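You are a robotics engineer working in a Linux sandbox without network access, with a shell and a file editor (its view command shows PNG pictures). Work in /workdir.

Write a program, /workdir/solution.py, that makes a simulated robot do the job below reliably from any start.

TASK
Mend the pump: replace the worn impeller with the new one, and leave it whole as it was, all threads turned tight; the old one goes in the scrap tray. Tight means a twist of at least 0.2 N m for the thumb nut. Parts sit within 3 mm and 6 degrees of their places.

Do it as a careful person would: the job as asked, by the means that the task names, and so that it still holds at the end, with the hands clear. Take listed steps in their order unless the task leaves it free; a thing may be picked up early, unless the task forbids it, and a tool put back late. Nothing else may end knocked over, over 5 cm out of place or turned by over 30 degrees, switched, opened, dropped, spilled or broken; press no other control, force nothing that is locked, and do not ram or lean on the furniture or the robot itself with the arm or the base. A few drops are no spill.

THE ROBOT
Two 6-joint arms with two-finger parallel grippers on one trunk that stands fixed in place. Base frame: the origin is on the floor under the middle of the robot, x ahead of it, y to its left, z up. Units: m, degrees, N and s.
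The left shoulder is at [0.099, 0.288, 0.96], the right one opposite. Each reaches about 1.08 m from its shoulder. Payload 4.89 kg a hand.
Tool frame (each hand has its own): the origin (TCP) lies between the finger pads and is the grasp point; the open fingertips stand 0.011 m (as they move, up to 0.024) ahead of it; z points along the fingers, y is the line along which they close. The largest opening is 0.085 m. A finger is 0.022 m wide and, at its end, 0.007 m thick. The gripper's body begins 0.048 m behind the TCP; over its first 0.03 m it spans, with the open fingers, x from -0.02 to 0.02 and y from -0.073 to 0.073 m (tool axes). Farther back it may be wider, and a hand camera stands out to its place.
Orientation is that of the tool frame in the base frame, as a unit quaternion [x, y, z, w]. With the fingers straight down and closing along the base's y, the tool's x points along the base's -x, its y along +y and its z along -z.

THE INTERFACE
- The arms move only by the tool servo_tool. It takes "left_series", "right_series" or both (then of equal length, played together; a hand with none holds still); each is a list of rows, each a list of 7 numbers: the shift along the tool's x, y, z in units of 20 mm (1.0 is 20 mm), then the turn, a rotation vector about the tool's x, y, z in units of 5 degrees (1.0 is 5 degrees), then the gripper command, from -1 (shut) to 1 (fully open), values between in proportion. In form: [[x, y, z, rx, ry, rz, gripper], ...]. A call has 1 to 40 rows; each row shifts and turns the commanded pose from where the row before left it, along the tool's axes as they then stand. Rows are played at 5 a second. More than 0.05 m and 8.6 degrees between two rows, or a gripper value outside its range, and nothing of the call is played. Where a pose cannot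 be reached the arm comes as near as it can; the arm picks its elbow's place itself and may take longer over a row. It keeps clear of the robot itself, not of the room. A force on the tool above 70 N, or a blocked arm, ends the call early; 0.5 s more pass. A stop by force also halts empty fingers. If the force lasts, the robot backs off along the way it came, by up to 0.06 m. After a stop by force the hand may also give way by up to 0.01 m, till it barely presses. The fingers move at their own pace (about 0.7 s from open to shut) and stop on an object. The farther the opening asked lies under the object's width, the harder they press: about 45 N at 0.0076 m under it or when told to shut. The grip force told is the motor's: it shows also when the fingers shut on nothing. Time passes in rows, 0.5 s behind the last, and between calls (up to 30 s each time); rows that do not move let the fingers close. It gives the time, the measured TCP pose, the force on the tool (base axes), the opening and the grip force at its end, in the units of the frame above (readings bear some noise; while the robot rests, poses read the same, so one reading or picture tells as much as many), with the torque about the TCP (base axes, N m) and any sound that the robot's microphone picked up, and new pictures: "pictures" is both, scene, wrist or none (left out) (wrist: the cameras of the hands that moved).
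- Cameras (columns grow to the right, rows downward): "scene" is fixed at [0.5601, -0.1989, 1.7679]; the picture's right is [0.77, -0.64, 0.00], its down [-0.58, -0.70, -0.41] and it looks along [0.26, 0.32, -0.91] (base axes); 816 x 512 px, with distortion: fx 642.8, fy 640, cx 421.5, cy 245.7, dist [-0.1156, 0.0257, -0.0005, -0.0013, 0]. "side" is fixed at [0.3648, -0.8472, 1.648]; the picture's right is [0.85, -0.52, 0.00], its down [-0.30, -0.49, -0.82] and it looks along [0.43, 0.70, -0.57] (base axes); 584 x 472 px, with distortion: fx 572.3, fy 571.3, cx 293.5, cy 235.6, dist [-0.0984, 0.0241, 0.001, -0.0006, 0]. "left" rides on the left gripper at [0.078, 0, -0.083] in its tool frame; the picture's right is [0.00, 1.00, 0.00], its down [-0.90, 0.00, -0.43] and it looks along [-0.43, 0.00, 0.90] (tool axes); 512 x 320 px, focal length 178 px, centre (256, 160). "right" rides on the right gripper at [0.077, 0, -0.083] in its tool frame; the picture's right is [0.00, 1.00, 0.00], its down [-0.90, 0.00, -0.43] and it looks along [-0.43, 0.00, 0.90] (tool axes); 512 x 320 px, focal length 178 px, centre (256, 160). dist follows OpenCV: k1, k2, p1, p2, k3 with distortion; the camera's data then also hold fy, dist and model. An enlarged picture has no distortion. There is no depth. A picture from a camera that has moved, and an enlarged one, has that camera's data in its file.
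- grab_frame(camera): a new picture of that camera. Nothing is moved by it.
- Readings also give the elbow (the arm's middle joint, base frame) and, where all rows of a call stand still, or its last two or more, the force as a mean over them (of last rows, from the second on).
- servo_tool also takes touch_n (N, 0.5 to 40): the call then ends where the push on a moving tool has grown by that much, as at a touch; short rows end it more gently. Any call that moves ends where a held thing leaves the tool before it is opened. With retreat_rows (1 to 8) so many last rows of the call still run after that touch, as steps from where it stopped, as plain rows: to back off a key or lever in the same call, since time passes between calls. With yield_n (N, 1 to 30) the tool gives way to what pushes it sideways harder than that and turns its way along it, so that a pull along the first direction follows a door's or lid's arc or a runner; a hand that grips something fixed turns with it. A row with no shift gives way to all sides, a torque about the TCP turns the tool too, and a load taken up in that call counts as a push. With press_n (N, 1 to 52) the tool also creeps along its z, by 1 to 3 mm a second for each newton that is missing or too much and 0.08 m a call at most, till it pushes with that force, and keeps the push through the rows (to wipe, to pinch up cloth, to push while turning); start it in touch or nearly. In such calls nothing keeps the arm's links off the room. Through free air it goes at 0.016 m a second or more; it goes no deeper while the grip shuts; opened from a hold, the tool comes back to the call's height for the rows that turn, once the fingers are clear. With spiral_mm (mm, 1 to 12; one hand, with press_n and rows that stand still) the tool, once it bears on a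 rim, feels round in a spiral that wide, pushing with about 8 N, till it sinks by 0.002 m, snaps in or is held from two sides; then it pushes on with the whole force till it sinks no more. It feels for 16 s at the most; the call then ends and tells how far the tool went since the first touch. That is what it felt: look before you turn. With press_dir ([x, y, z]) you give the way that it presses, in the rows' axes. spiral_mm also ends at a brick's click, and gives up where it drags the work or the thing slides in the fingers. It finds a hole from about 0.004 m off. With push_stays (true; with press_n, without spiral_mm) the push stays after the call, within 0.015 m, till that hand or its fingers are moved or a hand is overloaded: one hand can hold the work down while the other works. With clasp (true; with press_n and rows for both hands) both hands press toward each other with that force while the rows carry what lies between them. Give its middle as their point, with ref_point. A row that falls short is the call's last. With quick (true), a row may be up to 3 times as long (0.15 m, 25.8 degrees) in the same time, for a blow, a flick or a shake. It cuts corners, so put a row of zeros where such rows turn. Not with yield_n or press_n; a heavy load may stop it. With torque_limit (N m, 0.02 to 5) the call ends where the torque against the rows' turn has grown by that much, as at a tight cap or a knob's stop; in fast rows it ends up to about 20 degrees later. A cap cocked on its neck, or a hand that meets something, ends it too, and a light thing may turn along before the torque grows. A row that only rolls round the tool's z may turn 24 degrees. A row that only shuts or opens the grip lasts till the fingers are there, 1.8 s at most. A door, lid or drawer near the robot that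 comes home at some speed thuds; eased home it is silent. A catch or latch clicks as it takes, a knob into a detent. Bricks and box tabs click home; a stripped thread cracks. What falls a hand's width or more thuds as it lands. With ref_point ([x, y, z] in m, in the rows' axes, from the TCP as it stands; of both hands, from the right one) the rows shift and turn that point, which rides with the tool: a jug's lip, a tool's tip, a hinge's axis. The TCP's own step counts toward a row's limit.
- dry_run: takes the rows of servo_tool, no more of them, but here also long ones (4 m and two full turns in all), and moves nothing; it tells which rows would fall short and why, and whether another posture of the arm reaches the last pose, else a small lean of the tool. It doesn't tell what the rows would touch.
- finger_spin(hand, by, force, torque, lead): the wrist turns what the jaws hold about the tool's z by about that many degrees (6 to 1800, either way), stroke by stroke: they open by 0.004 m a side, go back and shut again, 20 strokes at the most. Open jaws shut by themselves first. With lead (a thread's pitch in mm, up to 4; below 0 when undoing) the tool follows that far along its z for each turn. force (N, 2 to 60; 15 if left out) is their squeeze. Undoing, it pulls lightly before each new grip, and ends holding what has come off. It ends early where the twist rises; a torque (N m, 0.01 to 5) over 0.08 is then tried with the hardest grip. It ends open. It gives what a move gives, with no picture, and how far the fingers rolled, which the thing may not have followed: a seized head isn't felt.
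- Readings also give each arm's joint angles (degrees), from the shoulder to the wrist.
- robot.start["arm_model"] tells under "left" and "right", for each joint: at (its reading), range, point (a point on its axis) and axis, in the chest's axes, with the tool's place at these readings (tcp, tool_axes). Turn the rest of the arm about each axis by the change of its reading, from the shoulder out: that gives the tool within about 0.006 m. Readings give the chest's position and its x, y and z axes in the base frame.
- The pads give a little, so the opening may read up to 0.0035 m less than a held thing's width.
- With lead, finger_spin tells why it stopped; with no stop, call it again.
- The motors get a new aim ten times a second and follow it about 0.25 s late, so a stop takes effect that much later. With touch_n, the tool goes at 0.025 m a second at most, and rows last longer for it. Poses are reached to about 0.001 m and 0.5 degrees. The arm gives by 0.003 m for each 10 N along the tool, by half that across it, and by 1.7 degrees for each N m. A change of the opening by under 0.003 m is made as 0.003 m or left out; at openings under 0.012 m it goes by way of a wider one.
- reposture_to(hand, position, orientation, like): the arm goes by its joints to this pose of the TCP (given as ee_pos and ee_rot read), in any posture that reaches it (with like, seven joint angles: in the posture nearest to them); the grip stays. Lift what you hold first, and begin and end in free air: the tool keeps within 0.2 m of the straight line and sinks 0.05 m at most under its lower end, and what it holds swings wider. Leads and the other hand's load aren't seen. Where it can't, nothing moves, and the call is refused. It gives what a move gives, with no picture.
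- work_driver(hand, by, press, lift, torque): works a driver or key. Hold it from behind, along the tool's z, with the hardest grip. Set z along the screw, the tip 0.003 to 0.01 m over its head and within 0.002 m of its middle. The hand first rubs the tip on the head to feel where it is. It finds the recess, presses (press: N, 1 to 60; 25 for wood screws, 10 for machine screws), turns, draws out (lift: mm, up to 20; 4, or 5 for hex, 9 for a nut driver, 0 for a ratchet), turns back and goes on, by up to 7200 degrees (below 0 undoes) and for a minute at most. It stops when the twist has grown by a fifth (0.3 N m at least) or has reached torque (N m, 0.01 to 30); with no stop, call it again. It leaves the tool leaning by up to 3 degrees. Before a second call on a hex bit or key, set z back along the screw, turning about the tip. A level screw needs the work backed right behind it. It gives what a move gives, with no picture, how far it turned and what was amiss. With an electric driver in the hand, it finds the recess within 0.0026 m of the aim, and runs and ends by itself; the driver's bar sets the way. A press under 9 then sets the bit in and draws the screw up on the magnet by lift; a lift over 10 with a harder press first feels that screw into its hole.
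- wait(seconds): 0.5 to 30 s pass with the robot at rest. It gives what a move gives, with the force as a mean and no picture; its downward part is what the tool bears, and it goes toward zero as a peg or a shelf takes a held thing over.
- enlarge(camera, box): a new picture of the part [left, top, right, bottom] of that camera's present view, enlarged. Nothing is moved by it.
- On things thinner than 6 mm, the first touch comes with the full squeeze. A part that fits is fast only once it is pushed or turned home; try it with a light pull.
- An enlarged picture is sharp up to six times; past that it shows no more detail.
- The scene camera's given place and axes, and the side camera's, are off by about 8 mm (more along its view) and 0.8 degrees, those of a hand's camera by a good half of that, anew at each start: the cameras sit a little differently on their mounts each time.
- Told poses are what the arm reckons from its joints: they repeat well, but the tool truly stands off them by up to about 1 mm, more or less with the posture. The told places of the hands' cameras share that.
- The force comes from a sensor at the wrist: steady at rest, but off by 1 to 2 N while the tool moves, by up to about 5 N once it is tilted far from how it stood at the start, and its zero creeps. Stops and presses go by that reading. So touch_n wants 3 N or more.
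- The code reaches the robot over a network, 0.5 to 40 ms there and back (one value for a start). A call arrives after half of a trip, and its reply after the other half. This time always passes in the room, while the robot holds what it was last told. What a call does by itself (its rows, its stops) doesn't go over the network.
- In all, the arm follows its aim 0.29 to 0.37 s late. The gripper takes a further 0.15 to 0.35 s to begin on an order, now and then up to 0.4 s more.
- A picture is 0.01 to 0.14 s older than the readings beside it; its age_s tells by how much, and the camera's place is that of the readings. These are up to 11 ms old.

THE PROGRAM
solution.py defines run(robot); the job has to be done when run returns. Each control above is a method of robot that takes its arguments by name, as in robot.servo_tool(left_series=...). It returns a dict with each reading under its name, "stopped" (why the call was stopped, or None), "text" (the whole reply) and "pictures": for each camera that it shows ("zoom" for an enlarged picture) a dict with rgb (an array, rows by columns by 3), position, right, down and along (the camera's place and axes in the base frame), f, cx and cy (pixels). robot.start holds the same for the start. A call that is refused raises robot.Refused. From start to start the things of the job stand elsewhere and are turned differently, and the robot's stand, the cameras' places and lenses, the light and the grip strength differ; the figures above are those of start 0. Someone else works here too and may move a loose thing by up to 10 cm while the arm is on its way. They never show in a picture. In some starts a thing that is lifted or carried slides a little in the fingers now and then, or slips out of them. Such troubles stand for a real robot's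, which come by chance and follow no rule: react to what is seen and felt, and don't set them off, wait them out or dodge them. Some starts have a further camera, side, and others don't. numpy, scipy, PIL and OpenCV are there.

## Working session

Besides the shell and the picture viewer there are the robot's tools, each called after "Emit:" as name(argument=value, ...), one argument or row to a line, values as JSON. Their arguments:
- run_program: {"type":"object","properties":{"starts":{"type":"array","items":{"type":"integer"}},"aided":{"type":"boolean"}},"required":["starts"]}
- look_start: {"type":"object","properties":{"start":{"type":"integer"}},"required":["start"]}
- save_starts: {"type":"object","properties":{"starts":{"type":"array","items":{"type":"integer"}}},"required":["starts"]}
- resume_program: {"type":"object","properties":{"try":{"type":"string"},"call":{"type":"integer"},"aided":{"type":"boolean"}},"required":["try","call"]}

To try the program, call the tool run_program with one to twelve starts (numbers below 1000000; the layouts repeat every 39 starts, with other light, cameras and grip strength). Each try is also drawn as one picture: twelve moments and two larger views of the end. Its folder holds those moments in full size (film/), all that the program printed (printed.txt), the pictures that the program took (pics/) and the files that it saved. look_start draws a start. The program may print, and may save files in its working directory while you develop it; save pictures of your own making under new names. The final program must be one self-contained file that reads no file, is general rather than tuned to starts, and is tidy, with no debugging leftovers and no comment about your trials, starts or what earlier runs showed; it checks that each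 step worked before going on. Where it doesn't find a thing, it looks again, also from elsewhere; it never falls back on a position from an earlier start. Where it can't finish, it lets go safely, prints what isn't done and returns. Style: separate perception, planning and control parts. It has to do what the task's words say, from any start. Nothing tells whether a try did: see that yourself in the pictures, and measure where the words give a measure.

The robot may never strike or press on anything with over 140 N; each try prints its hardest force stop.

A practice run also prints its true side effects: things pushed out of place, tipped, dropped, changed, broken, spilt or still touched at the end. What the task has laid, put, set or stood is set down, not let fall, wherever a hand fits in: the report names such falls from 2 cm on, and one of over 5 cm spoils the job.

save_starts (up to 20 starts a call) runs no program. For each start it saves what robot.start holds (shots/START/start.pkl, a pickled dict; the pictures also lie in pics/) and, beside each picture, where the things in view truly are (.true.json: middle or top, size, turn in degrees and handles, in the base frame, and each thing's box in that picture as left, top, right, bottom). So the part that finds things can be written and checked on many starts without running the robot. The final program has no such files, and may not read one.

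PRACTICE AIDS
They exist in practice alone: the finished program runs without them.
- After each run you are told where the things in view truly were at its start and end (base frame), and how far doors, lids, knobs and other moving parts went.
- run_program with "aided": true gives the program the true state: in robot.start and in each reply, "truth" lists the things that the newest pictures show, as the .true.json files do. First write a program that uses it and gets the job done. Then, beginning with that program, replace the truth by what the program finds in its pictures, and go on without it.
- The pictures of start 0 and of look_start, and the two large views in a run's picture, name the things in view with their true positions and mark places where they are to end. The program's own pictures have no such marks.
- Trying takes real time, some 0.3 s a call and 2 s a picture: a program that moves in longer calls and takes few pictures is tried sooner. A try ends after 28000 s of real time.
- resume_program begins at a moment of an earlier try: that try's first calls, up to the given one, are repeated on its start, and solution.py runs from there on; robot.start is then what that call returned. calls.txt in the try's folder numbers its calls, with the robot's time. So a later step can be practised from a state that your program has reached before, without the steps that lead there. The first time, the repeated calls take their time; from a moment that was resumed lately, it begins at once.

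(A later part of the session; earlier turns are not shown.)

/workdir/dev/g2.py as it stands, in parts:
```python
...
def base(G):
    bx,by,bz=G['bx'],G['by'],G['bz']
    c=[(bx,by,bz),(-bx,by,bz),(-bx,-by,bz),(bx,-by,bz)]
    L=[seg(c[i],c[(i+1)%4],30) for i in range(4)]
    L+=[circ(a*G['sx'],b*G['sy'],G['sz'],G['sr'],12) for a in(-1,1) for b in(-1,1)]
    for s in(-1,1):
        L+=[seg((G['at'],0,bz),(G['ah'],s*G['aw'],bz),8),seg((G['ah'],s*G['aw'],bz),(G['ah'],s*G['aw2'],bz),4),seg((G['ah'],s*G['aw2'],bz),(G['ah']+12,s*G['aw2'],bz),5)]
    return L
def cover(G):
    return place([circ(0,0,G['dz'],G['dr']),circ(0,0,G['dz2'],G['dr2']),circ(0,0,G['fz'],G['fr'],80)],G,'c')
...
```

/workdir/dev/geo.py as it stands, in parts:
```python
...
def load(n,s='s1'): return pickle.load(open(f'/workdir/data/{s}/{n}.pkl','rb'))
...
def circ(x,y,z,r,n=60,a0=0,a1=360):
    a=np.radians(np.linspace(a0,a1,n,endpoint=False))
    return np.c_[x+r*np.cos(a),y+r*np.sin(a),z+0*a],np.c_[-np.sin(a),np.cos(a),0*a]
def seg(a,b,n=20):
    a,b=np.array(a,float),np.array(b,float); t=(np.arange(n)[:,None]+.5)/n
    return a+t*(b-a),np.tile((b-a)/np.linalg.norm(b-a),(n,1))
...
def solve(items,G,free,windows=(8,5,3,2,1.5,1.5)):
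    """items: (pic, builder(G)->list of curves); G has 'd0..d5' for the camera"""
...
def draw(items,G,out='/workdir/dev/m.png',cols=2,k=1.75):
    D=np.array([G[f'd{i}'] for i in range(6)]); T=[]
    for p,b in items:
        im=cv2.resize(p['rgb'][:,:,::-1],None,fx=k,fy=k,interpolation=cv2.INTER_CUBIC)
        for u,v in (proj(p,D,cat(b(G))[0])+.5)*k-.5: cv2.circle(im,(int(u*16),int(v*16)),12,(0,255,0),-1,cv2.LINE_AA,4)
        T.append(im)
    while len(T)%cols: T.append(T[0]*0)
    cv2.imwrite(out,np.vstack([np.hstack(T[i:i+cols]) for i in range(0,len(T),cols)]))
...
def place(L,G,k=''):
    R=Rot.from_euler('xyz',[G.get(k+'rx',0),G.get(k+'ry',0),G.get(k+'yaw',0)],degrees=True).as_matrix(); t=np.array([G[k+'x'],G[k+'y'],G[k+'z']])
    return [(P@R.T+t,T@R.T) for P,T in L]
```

View /workdir/dev/m.png

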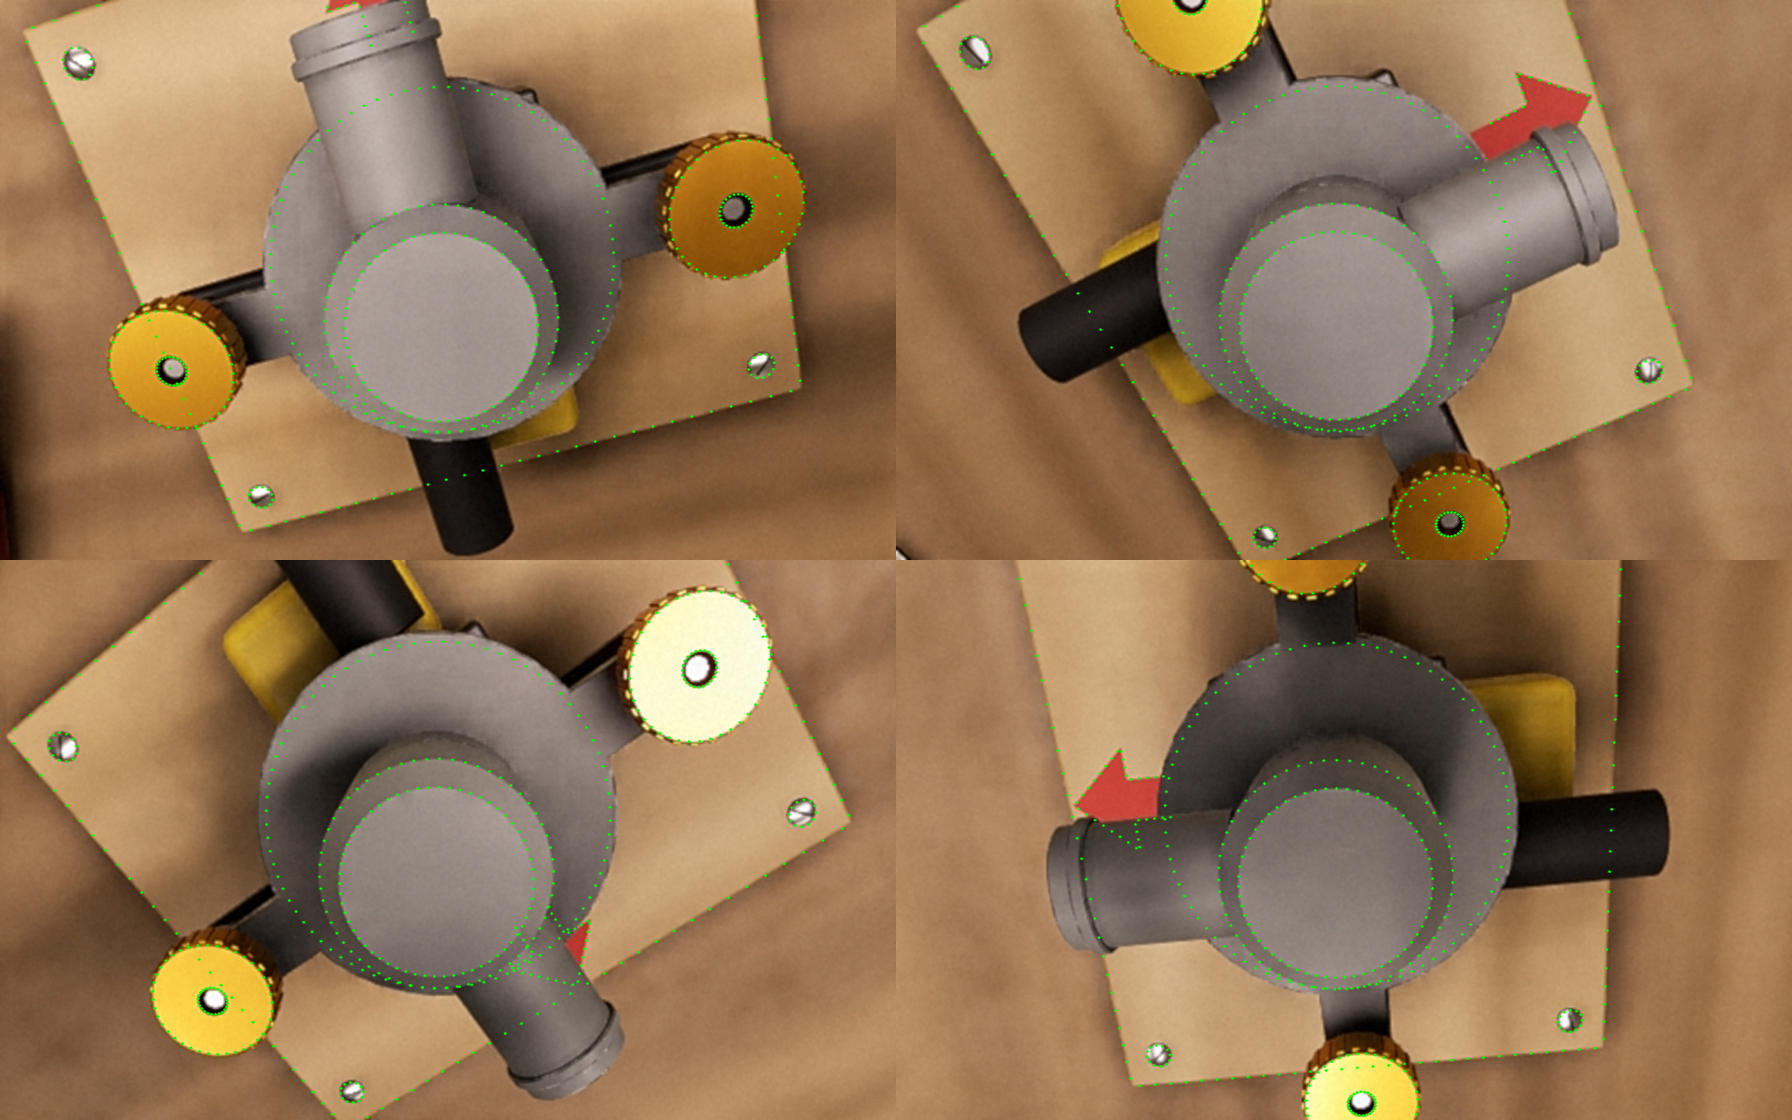

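```bash
cd /workdir/dev; cat > g3.py <<'EOF'
from g2 import *
G=pickle.load(open('G2.pkl','rb'))
G.update(fr=40.3,fz=76,ny=60,yaw=0,d5=0,d4=0,d0=1.2,
 pr=38,pz=71,pn=15,pi=12,pnz=87,px=0,py=0,pzz=0, hr=39.5,hi=34,hz=68, tr=2.2,tz=89.5,
 ir=26,iz=2,hub=9,hubz=28,sq=3.5,vz=14,vt=1.2,vr=25.5, ox=0,oy=0,oz=52,oyaw=0, wx=0,wy=0,wz=52,wyaw=0, sh=2.3,shz=74, bar=8,barz=55,barl=72, lr=9.5,lh=3.5,lz=76,lw=7.5)
def plate(G): return [circ(0,0,G['pz'],G['pr'],80),circ(0,0,G['pnz'],G['pn']),circ(0,0,G['pnz'],G['pi'])]
def plate_in(G): return place(plate(G),dict(x=G['px'],y=G['py'],z=0))
def studs(G): return [circ(0,s*G['ny'],G['tz'],G['tr'],12) for s in(-1,1)]
def square(h,z,n=6):
    c=[(h,h,z),(-h,h,z),(-h,-h,z),(h,-h,z)]; return [seg(c[i],c[(i+1)%4],n) for i in range(4)]
def imp(G,disc=True,vanes=True):
    L=[circ(0,0,G['hubz'],G['hub'],40)]+square(G['sq'],G['hubz'])
    if disc: L+=[circ(0,0,G['iz'],G['ir'],80)]
    if vanes:
        for a in (45,135,225,315):
            L+=place([seg((13,s*G['vt'],G['vz']),(G['vr'],s*G['vt'],G['vz']),6) for s in(-1,1)]+[seg((G['vr'],-G['vt'],G['vz']),(G['vr'],G['vt'],G['vz']),2)],dict(x=0,y=0,z=0,yaw=a))
    return L
def housing(G): return [circ(0,0,G['hz'],G['hr'],80),circ(0,0,G['hz'],G['hi'],80)]
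def lugs(G): return place([circ(0,s*G['ny'],G['lz'],G['lr'],30,s*90-120,s*90+120) for s in(-1,1)]+[seg((a*G['lw'],s*41,G['lz']),(a*G['lw'],s*52,G['lz']),6) for a in(-1,1) for s in(-1,1)],G,'c')
nonut=lambda G:place(base(G)+cover(G)+studs(G)+lugs(G),G)
withplate=lambda G:place(base(G)+plate_in(G)+studs(G)+place(imp(G,False,False),G,'o'),G)
withold=lambda G:place(base(G)+housing(G)+studs(G)+place(imp(G),G,'o'),G)
withnew=lambda G:place(base(G)+housing(G)+studs(G)+place(imp(G),G,'w'),G)
empty=lambda G:place(base(G)+housing(G)+studs(G)+square(G['sh'],G['shz'],4),G)
onlybase=lambda G:place(base(G)+studs(G),G)
G.update(ax=673.5,ay=-89,az=725,ayaw=-26)
newt=lambda G:place(imp(G),G,'a')
if __name__=='__main__':
    L=lambda ns,b:[(load(n)['pic'],b) for n in ns]
    A=L(['pump_0','pump_80','pump_160','pump_-80','pump_-160','full0'],whole)+L(['cover_90','cover_0','cover_-80'],nonut)+L(['cover_in','plate_in','new_hand','cover_hand1','old_hand1'],onlybase)
    D=[f'd{i}' for i in range(6)]
    f1=D+['x','y','yaw','bx','by','bz','sx','sy','sr','sz','nh','nr','dz','dr','dr2','dz2','fr','fz','cx','cy','cyaw','at','ah','aw','aw2','tr','tz','lr','lw','lz']
    solve(A,G,f1,(4,3,2,1.5,1.5))
    B=L(['plate_0','plate_90','plate_-80'],withplate)+L(['old_0','old_90','old_-80'],withold)+L(['shaft_0','shaft_90','shaft_-80'],empty)+L(['new_in'],withnew)+L(['new_0','new_90','new_-80'],newt)
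    solve(B,G,['px','py','ox','oy','wx','wy','ax','ay','ayaw','oyaw','wyaw'],(8,6,4))
    f2=['pr','pz','pn','pi','pnz','px','py','hr','hi','hz','ir','iz','hub','hubz','sq','vz','vt','vr','ox','oy','oz','oyaw','wx','wy','wz','wyaw','sh','shz','ax','ay','ayaw']
    solve(B,G,f2,(6,4,3,2,1.5))
    solve(A+B,G,f1+f2,(2,1.5))
    draw([A[6],B[0],B[3],B[6],B[9],B[10]],G); pickle.dump(G,open('G3.pkl','wb'))
EOF
time python3 g3.py
```

```text
mad px 0.269 {'d0': 1.22, 'd1': 0.62, 'd2': 6.78, 'd3': -0.11, 'd4': -0.02, 'd5': -0.25, 'x': 835.41, 'y': 61.25, 'yaw': -0.07, 'bx': 78.98, 'by': 93.98, 'bz': 10.08, 'sx': 67.58, 'sy': 82.48, 'sr': 3.94, 'sz': 11.63, 'nh': 3.21, 'nr': 13.05, 'dz': 120.73, 'dr': 17.0, 'dr2': 21.0, 'dz2': 116.7, 'fr': 39.91, 'fz': 75.62, 'cx': -0.22, 'cy': -0.12, 'cyaw': 0.29, 'at': -77.65, 'ah': -60.93, 'aw': 14.93, 'aw2': 5.88, 'tr': 2.84, 'tz': 90.04, 'lr': 10.33, 'lw': 8.09, 'lz': 75.04}
mad px 0.572 {'px': -0.26, 'py': -0.12, 'ox': -0.16, 'oy': -0.18, 'wx': -0.47, 'wy': -0.33, 'ax': 673.86, 'ay': -88.91, 'ayaw': -26.53, 'oyaw': 0.04, 'wyaw': -0.67}
mad px 0.305 {'pr': 39.04, 'pz': 69.96, 'pn': 15.21, 'pi': 11.84, 'pnz': 86.15, 'px': -0.1, 'py': -0.21, 'hr': 40.07, 'hi': 33.92, 'hz': 66.85, 'ir': 27.0, 'iz': 2.76, 'hub': 8.84, 'hubz': 28.04, 'sq': 3.29, 'vz': 14.09, 'vt': 1.41, 'vr': 26.95, 'ox': -0.11, 'oy': -0.14, 'oz': 51.61, 'oyaw': 0.02, 'wx': -0.26, 'wy': -0.34, 'wz': 51.81, 'wyaw': -0.56, 'sh': 2.01, 'shz': 71.9, 'ax': 673.89, 'ay': -88.9, 'ayaw': -26.45}
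mad px 0.279 {'d0': 1.26, 'd1': 0.84, 'd2': 6.77, 'd3': -0.18, 'd4': 0.02, 'd5': -0.35, 'x': 835.41, 'y': 61.17, 'yaw': -0.16, 'bx': 79.26, 'by': 94.29, 'bz': 9.24, 'sx': 67.76, 'sy': 82.64, 'sr': 3.95, 'sz': 10.95, 'nh': 3.21, 'nr': 13.07, 'dz': 120.81, 'dr': 17.0, 'dr2': 20.99, 'dz2': 116.76, 'fr': 39.96, 'fz': 75.46, 'cx': -0.22, 'cy': -0.05, 'cyaw': 0.28, 'at': -78.02, 'ah': -61.05, 'aw': 15.03, 'aw2': 5.91, 'tr': 2.89, 'tz': 89.85, 'lr': 10.34, 'lw': 8.08, 'lz': 74.93, 'pr': 39.03, 'pz': 69.93, 'pn': 15.21, 'pi': 11.84, 'pnz': 86.18, 'px': -0.09, 'py': -0.14, 'hr': 40.06, 'hi': 33.9, 'hz': 66.9, 'ir': 27.0, 'iz': 2.69, 'hub': 8.84, 'hubz': 28.03, 'sq': 3.29, 'vz': 14.09, 'vt': 1.41, 'vr': 26.96, 'ox': -0.1, 'oy': -0.08, 'oz': 51.66, 'oyaw': 0.02, 'wx': -0.23, 'wy': -0.34, 'wz': 51.77, 'wyaw': -0.55, 'sh': 2.05, 'shz': 71.96, 'ax': 673.91, 'ay': -88.95, 'ayaw': -26.5}
real	0m45.910s
user	0m57.041s
sys	0m0.156s
```

View /workdir/dev/m.png

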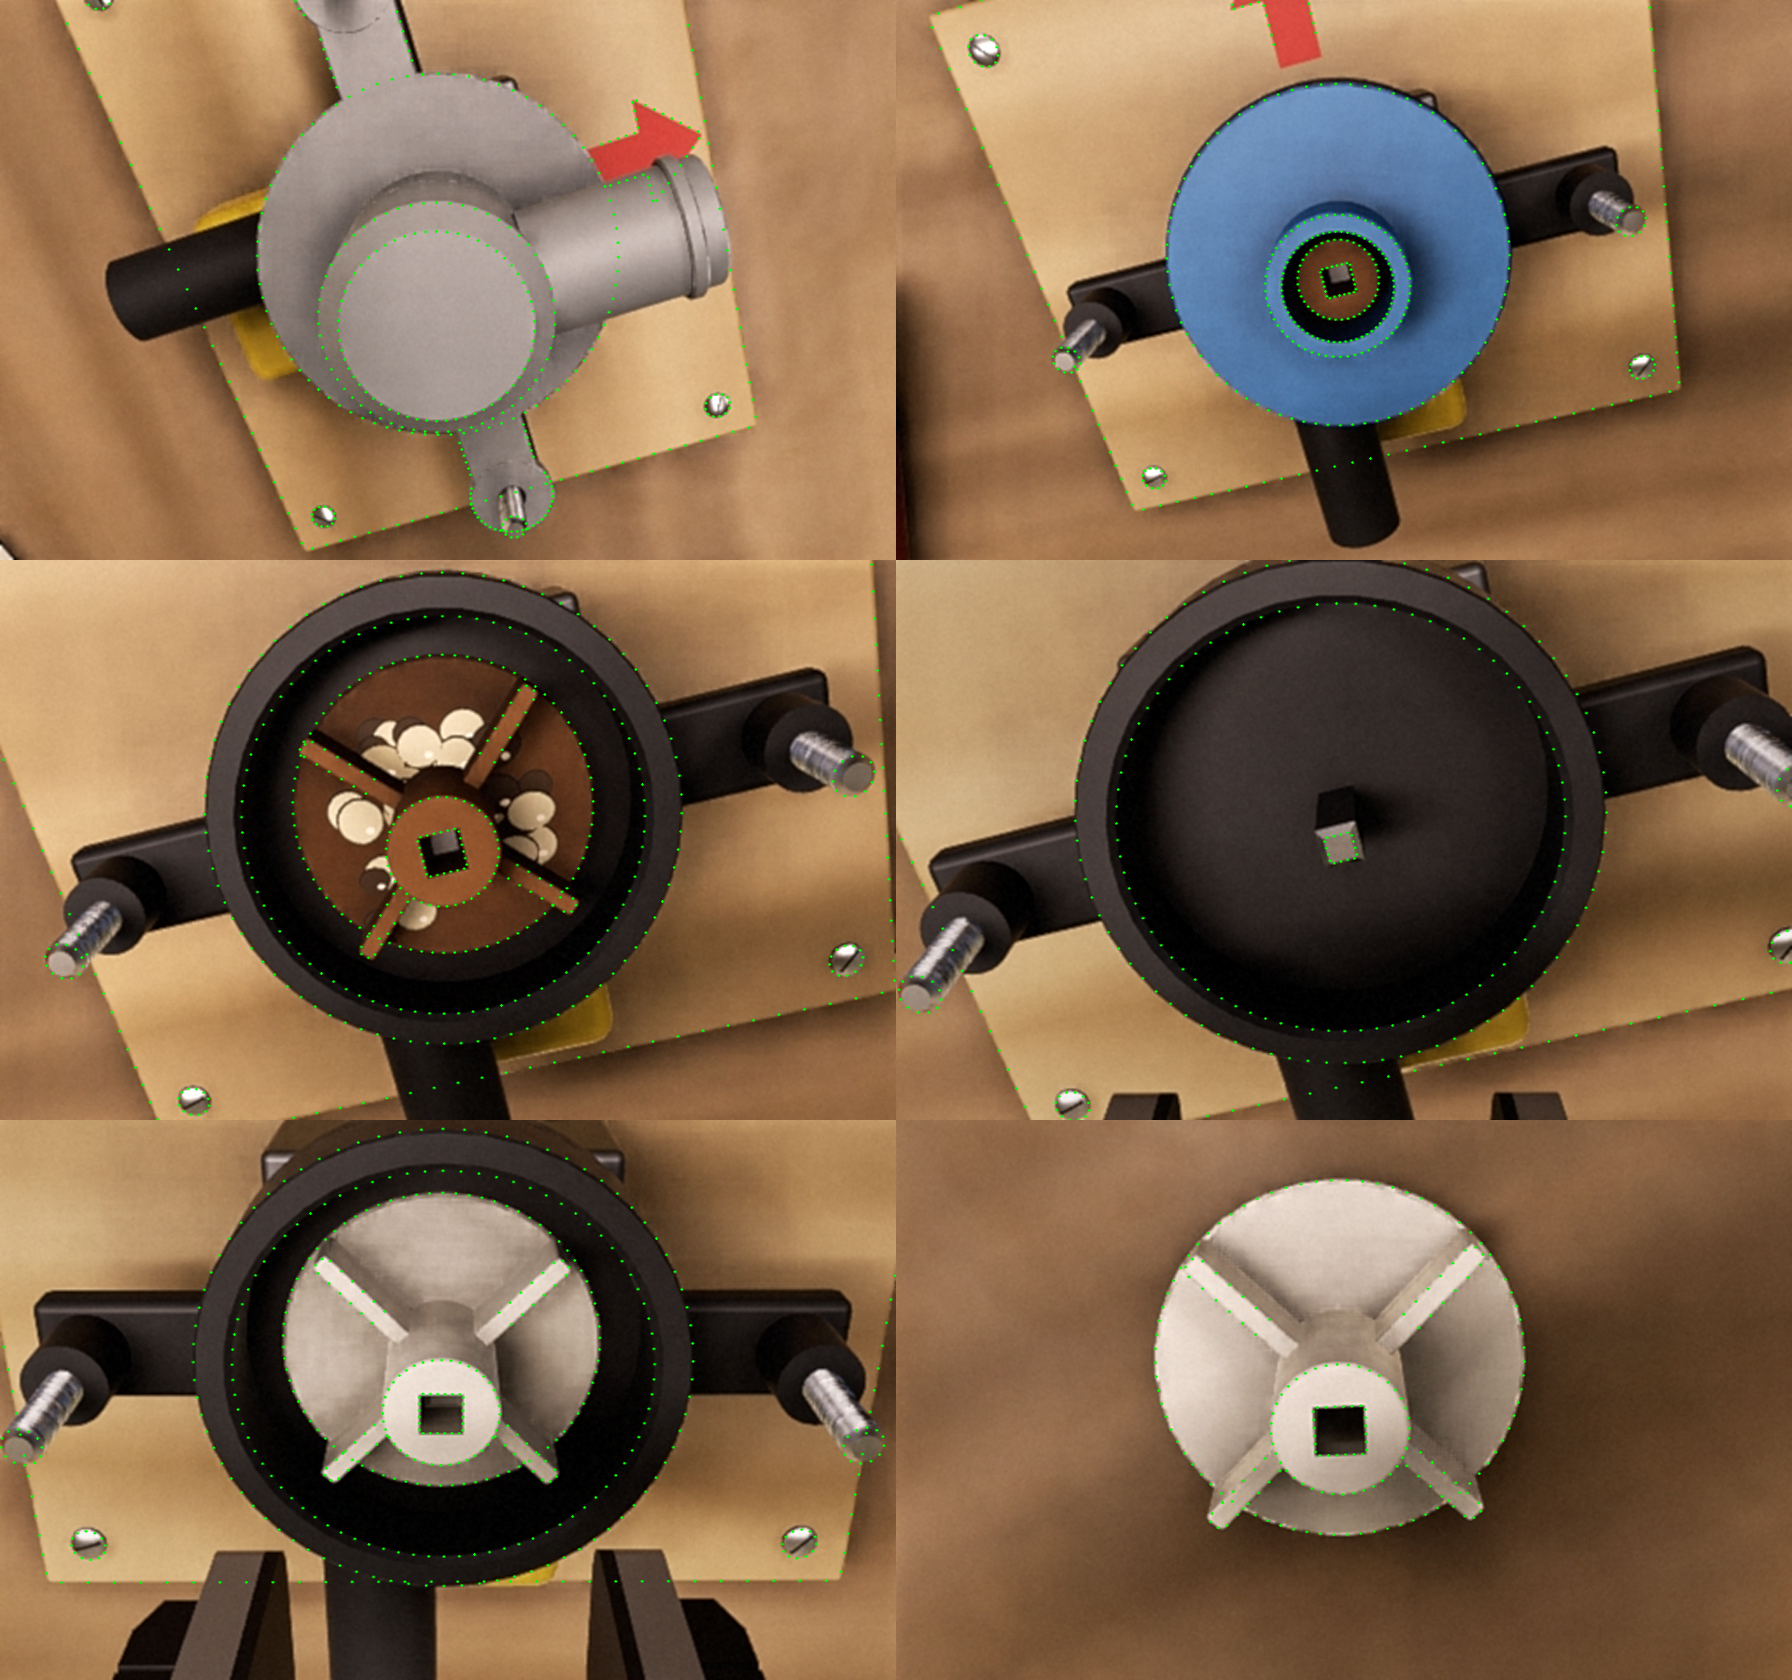

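```bash
cd /workdir/dev; cat > g4.py <<'EOF'
from g3 import *
import g3
G=pickle.load(open('G3.pkl','rb'))
G.update(bx=80,by=95,bz=8,sx=68,sy=83)
L=lambda ns,b:[(load(n)['pic'],b) for n in ns]
D=[f'd{i}' for i in range(6)]
A=L(['pump_0','pump_80','pump_160','pump_-80','pump_-160','full0'],whole)+L(['cover_90','cover_0','cover_-80'],nonut)+L(['cover_in','plate_in','new_hand','cover_hand1','old_hand1'],onlybase)
solve(A,G,D+['x','y','yaw','sr','sz','nh','nr','nz','dr','dr2','dz2','fr','fz','cx','cy','cyaw','at','ah','aw','aw2','tr','tz','lr','lw','lz'],(2,1.5,1.5))
# spout
G.update(sz0=107,spr=11.5,spe=-51,rr=12.7,r0=-44,r1=-47,lh=3.6,kx=720,ky=280.5,kz=725-71,kyaw=0)
def xring(x,r,z,a0=20,a1=160,n=20):
    a=np.radians(np.linspace(a0,a1,n)); return np.c_[x+0*a,r*np.cos(a),z+r*np.sin(a)],np.c_[0*a,-np.sin(a),np.cos(a)]
def sil(G,o):  # silhouette of the spout from camera centre o (cover frame)
    d=np.array([o[1],o[2]-G['sz0']]); h=np.linalg.norm(d); a=np.arctan2(d[1],d[0]); out=[]
    for s in(-1,1):
        b=a+s*np.arccos(G['spr']/h); y,z=G['spr']*np.cos(b),G['sz0']+G['spr']*np.sin(b); out.append(seg((-26,y,z),(-42,y,z),10))
    return out
items=[]
for n in ['pump_0','pump_80','pump_160','pump_-80','cover_90','cover_-80']:
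    p=load(n)['pic']; o=cam(p,np.array([G[k] for k in D]))[0]-[G['x'],G['y'],725]
    items.append((p,lambda G,o=o:place(place(sil(G,o)+[xring(G['spe'],G['spr'],G['sz0']),xring(G['r0'],G['rr'],G['sz0']),xring(G['r1'],G['rr'],G['sz0'])],G,'c'),G)))
solve(items,G,['sz0','spr','spe','rr','r0','r1'],(8,5,3,2,1.5))
def cov(G): return [circ(0,0,G['dz'],G['dr']),circ(0,0,G['dz2'],G['dr2']),circ(0,0,G['fz'],G['fr'],80)]+[circ(0,s*60,G['lz'],G['lr'],30,s*90-120,s*90+120) for s in(-1,1)]+[circ(0,s*60,G['lz'],G['lh'],20) for s in(-1,1)]+[seg((a*G['lw'],s*41,G['lz']),(a*G['lw'],s*52,G['lz']),6) for a in(-1,1) for s in(-1,1)]
G.update(hx=835.2,hy=61,hzz=0); G['jx'],G['jy'],G['jz']=835.2,61,725+51.7
it2=L(['covert_0'],lambda G:place(cov(G),G,'k'))+L(['cover_hand1'],lambda G:place(cov(G),G,'j'))
solve(it2,G,['kx','ky','kyaw','jx','jy','jz','lh'],(8,5,3,2,1.5))
solve(it2,G,['kx','ky','kz','kyaw','jx','jy','jz','lh','lr','lz'],(2,1.5))
G.update(mx=799.5,my=360,mz=725,kb=7,kr=13.2,nt=17,nr2=12.3,lx=835.2,ly=121,lzz=0); G['qx'],G['qy'],G['qz']=835.2,121,903-33.2
def nut(G): return [circ(0,0,G['nt'],G['nh'],24),circ(0,0,G['nt'],G['nr2'],40),circ(0,0,G['kb'],G['kr'],40)]
it3=L(['nut_0','nut_90'],lambda G:place(nut(G),G,'m'))+L(['nut_hand'],lambda G:place(nut(G),G,'q'))
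solve(it3,G,['mx','my','qx','qy'],(14,8,5,3))
solve(it3,G,['mx','my','qx','qy','qz','nt','nr2','kb','kr'],(3,2,1.5))
draw([items[0],items[1]]+it2+it3[1:],G); pickle.dump(G,open('G4.pkl','wb'))
EOF
time python3 g4.py
cat > col.py <<'EOF'
import pickle,json,numpy as np,cv2
np.set_printoptions(precision=2,suppress=True,linewidth=200)
def pr(c,P):
    q=(np.array(P)-c['position'])@np.array([c['right'],c['down'],c['along']]).T
    uv,_=cv2.projectPoints(q.reshape(-1,3),np.zeros(3),np.zeros(3),np.array([[c['f'],0,c['cx']],[0,c.get('fy',c['f']),c['cy']],[0,0,1]]),np.array(c.get('dist',[0.]*5),float)); return uv[:,0]
def feat(x): x=np.log(x.astype(float)+8); return np.stack([x[...,0]-x[...,1],x[...,2]-x[...,1],x[...,1]],-1)
for s in range(0,20,2):
    d=pickle.load(open(f'../shots/{s}/start.pkl','rb'))
    for cam in ['scene']:
        c=d['pictures'][cam]; im=c['rgb']
        g=np.mgrid[0.7:0.95:0.01,-0.35:0.45:0.01].reshape(2,-1).T; uv=pr(c,np.c_[g,np.full(len(g),.725)]).astype(int); ok=(uv>=0).all(1)&(uv[:,0]<im.shape[1])&(uv[:,1]<im.shape[0])
        F=feat(im[uv[ok,1],uv[ok,0]]); w=np.median(F,0); out=f'{s} wood {w} sd {np.median(np.abs(F-w),0)*1.48}'
        for t in json.load(open(f'../shots/{s}/pics/000_{cam}.true.json'))['things']:
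            if 'box' in t and t['name']!='scrap tray':
                l,tp,r,b=t['box']; x,y=(l+r)//2,(tp+b)//2; k=max(3,(r-l)//4)
                out+=f" {t['name'][-5:]} {np.median(feat(im[y-k:y+k,x-k:x+k]).reshape(-1,3),0)-w}"
        print(out)
EOF
python3 col.py
```

```text
mad px 0.3 {'d0': 1.22, 'd1': 1.06, 'd2': 6.31, 'd3': -0.21, 'd4': -0.01, 'd5': -0.28, 'x': 835.45, 'y': 61.23, 'yaw': -0.08, 'sr': 3.94, 'sz': 10.68, 'nh': 3.2, 'nr': 13.1, 'nz': 93.42, 'dr': 17.05, 'dr2': 21.04, 'dz2': 116.93, 'fr': 40.06, 'fz': 75.43, 'cx': -0.26, 'cy': -0.12, 'cyaw': 0.24, 'at': -78.52, 'ah': -61.54, 'aw': 14.98, 'aw2': 5.89, 'tr': 2.82, 'tz': 90.42, 'lr': 10.36, 'lw': 8.12, 'lz': 75.15}
mad px 0.36 {'sz0': 105.19, 'spr': 11.76, 'spe': -52.04, 'rr': 13.65, 'r0': -44.8, 'r1': -47.55}
mad px 0.293 {'kx': 720.4, 'ky': 280.28, 'kyaw': 0.18, 'jx': 835.14, 'jy': 60.77, 'jz': 777.24, 'lh': 3.47}
mad px 0.221 {'kx': 720.25, 'ky': 280.27, 'kz': 654.38, 'kyaw': 0.14, 'jx': 835.08, 'jy': 60.74, 'jz': 777.22, 'lh': 3.39, 'lr': 10.36, 'lz': 75.94}
mad px 0.659 {'mx': 799.26, 'my': 360.45, 'qx': 833.38, 'qy': 121.17}
mad px 0.307 {'mx': 799.12, 'my': 360.49, 'qx': 833.85, 'qy': 120.84, 'qz': 869.52, 'nt': 17.6, 'nr2': 13.01, 'kb': 6.71, 'kr': 13.44}
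0 wood [ 0.18 -0.34  5.01] sd [0.03 0.03 0.11] eller [-0.17  0.28  0.43] cover [-0.18  0.29 -0.08] b nut [ 0.15 -0.91 -0.14] b nut [ 0.12 -0.9  -0.06]
2 wood [ 0.21 -0.37  4.92] sd [0.03 0.04 0.12] eller [-0.19  0.31  0.47] cover [-0.18  0.29  0.25] b nut [-0.22  0.11  0.57] b nut [-0.21  0.08  0.56]
4 wood [ 0.23 -0.37  5.19] sd [0.03 0.04 0.09] eller [-0.16  0.24  0.29] cover [-0.12  0.26 -0.01] b nut [ 0.16 -0.95 -0.22] b nut [ 0.16 -0.94 -0.22]
6 wood [ 0.18 -0.35  5.1 ] sd [0.03 0.04 0.1 ] eller [-0.16  0.27  0.32] cover [-0.16  0.29  0.18] b nut [ 0.17 -0.93 -0.22] b nut [ 0.15 -0.87 -0.15]
8 wood [ 0.2  -0.33  5.08] sd [0.03 0.03 0.11] eller [-0.17  0.26  0.35] cover [-0.16  0.28  0.05] b nut [ 0.17 -0.89 -0.23] b nut [ 0.15 -0.88 -0.18]
10 wood [ 0.23 -0.36  5.06] sd [0.03 0.03 0.1 ] eller [-0.16  0.25  0.31] cover [-0.18  0.3   0.21] b nut [ 0.16 -0.87 -0.18] b nut [ 0.13 -0.85 -0.12]
12 wood [ 0.39 -0.46  4.94] sd [0.04 0.03 0.12] eller [-0.22  0.28  0.42] cover [-0.21  0.32  0.29] b nut [ 0.1  -0.86 -0.02] b nut [ 0.06 -0.83  0.08]
14 wood [ 0.2  -0.31  5.09] sd [0.03 0.04 0.12] eller [-0.16  0.24  0.35] cover [-0.17  0.28  0.1 ] b nut [ 0.19 -1.   -0.21] b nut [ 0.17 -0.97 -0.2 ]
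16 wood [ 0.15 -0.33  5.16] sd [0.03 0.05 0.1 ] eller [-0.12  0.26  0.26] cover [-0.13  0.27  0.06] b nut [ 0.13 -0.87 -0.13] b nut [ 0.12 -0.87 -0.13]
18 wood [ 0.23 -0.33  5.02] sd [0.03 0.03 0.1 ] eller [-0.19  0.27  0.44] cover [-0.16  0.28 -0.06] b nut [ 0.11 -0.82 -0.09] b nut [ 0.09 -0.82 -0.03]
real	0m7.416s
user	0m9.540s
sys	0m0.168s
```

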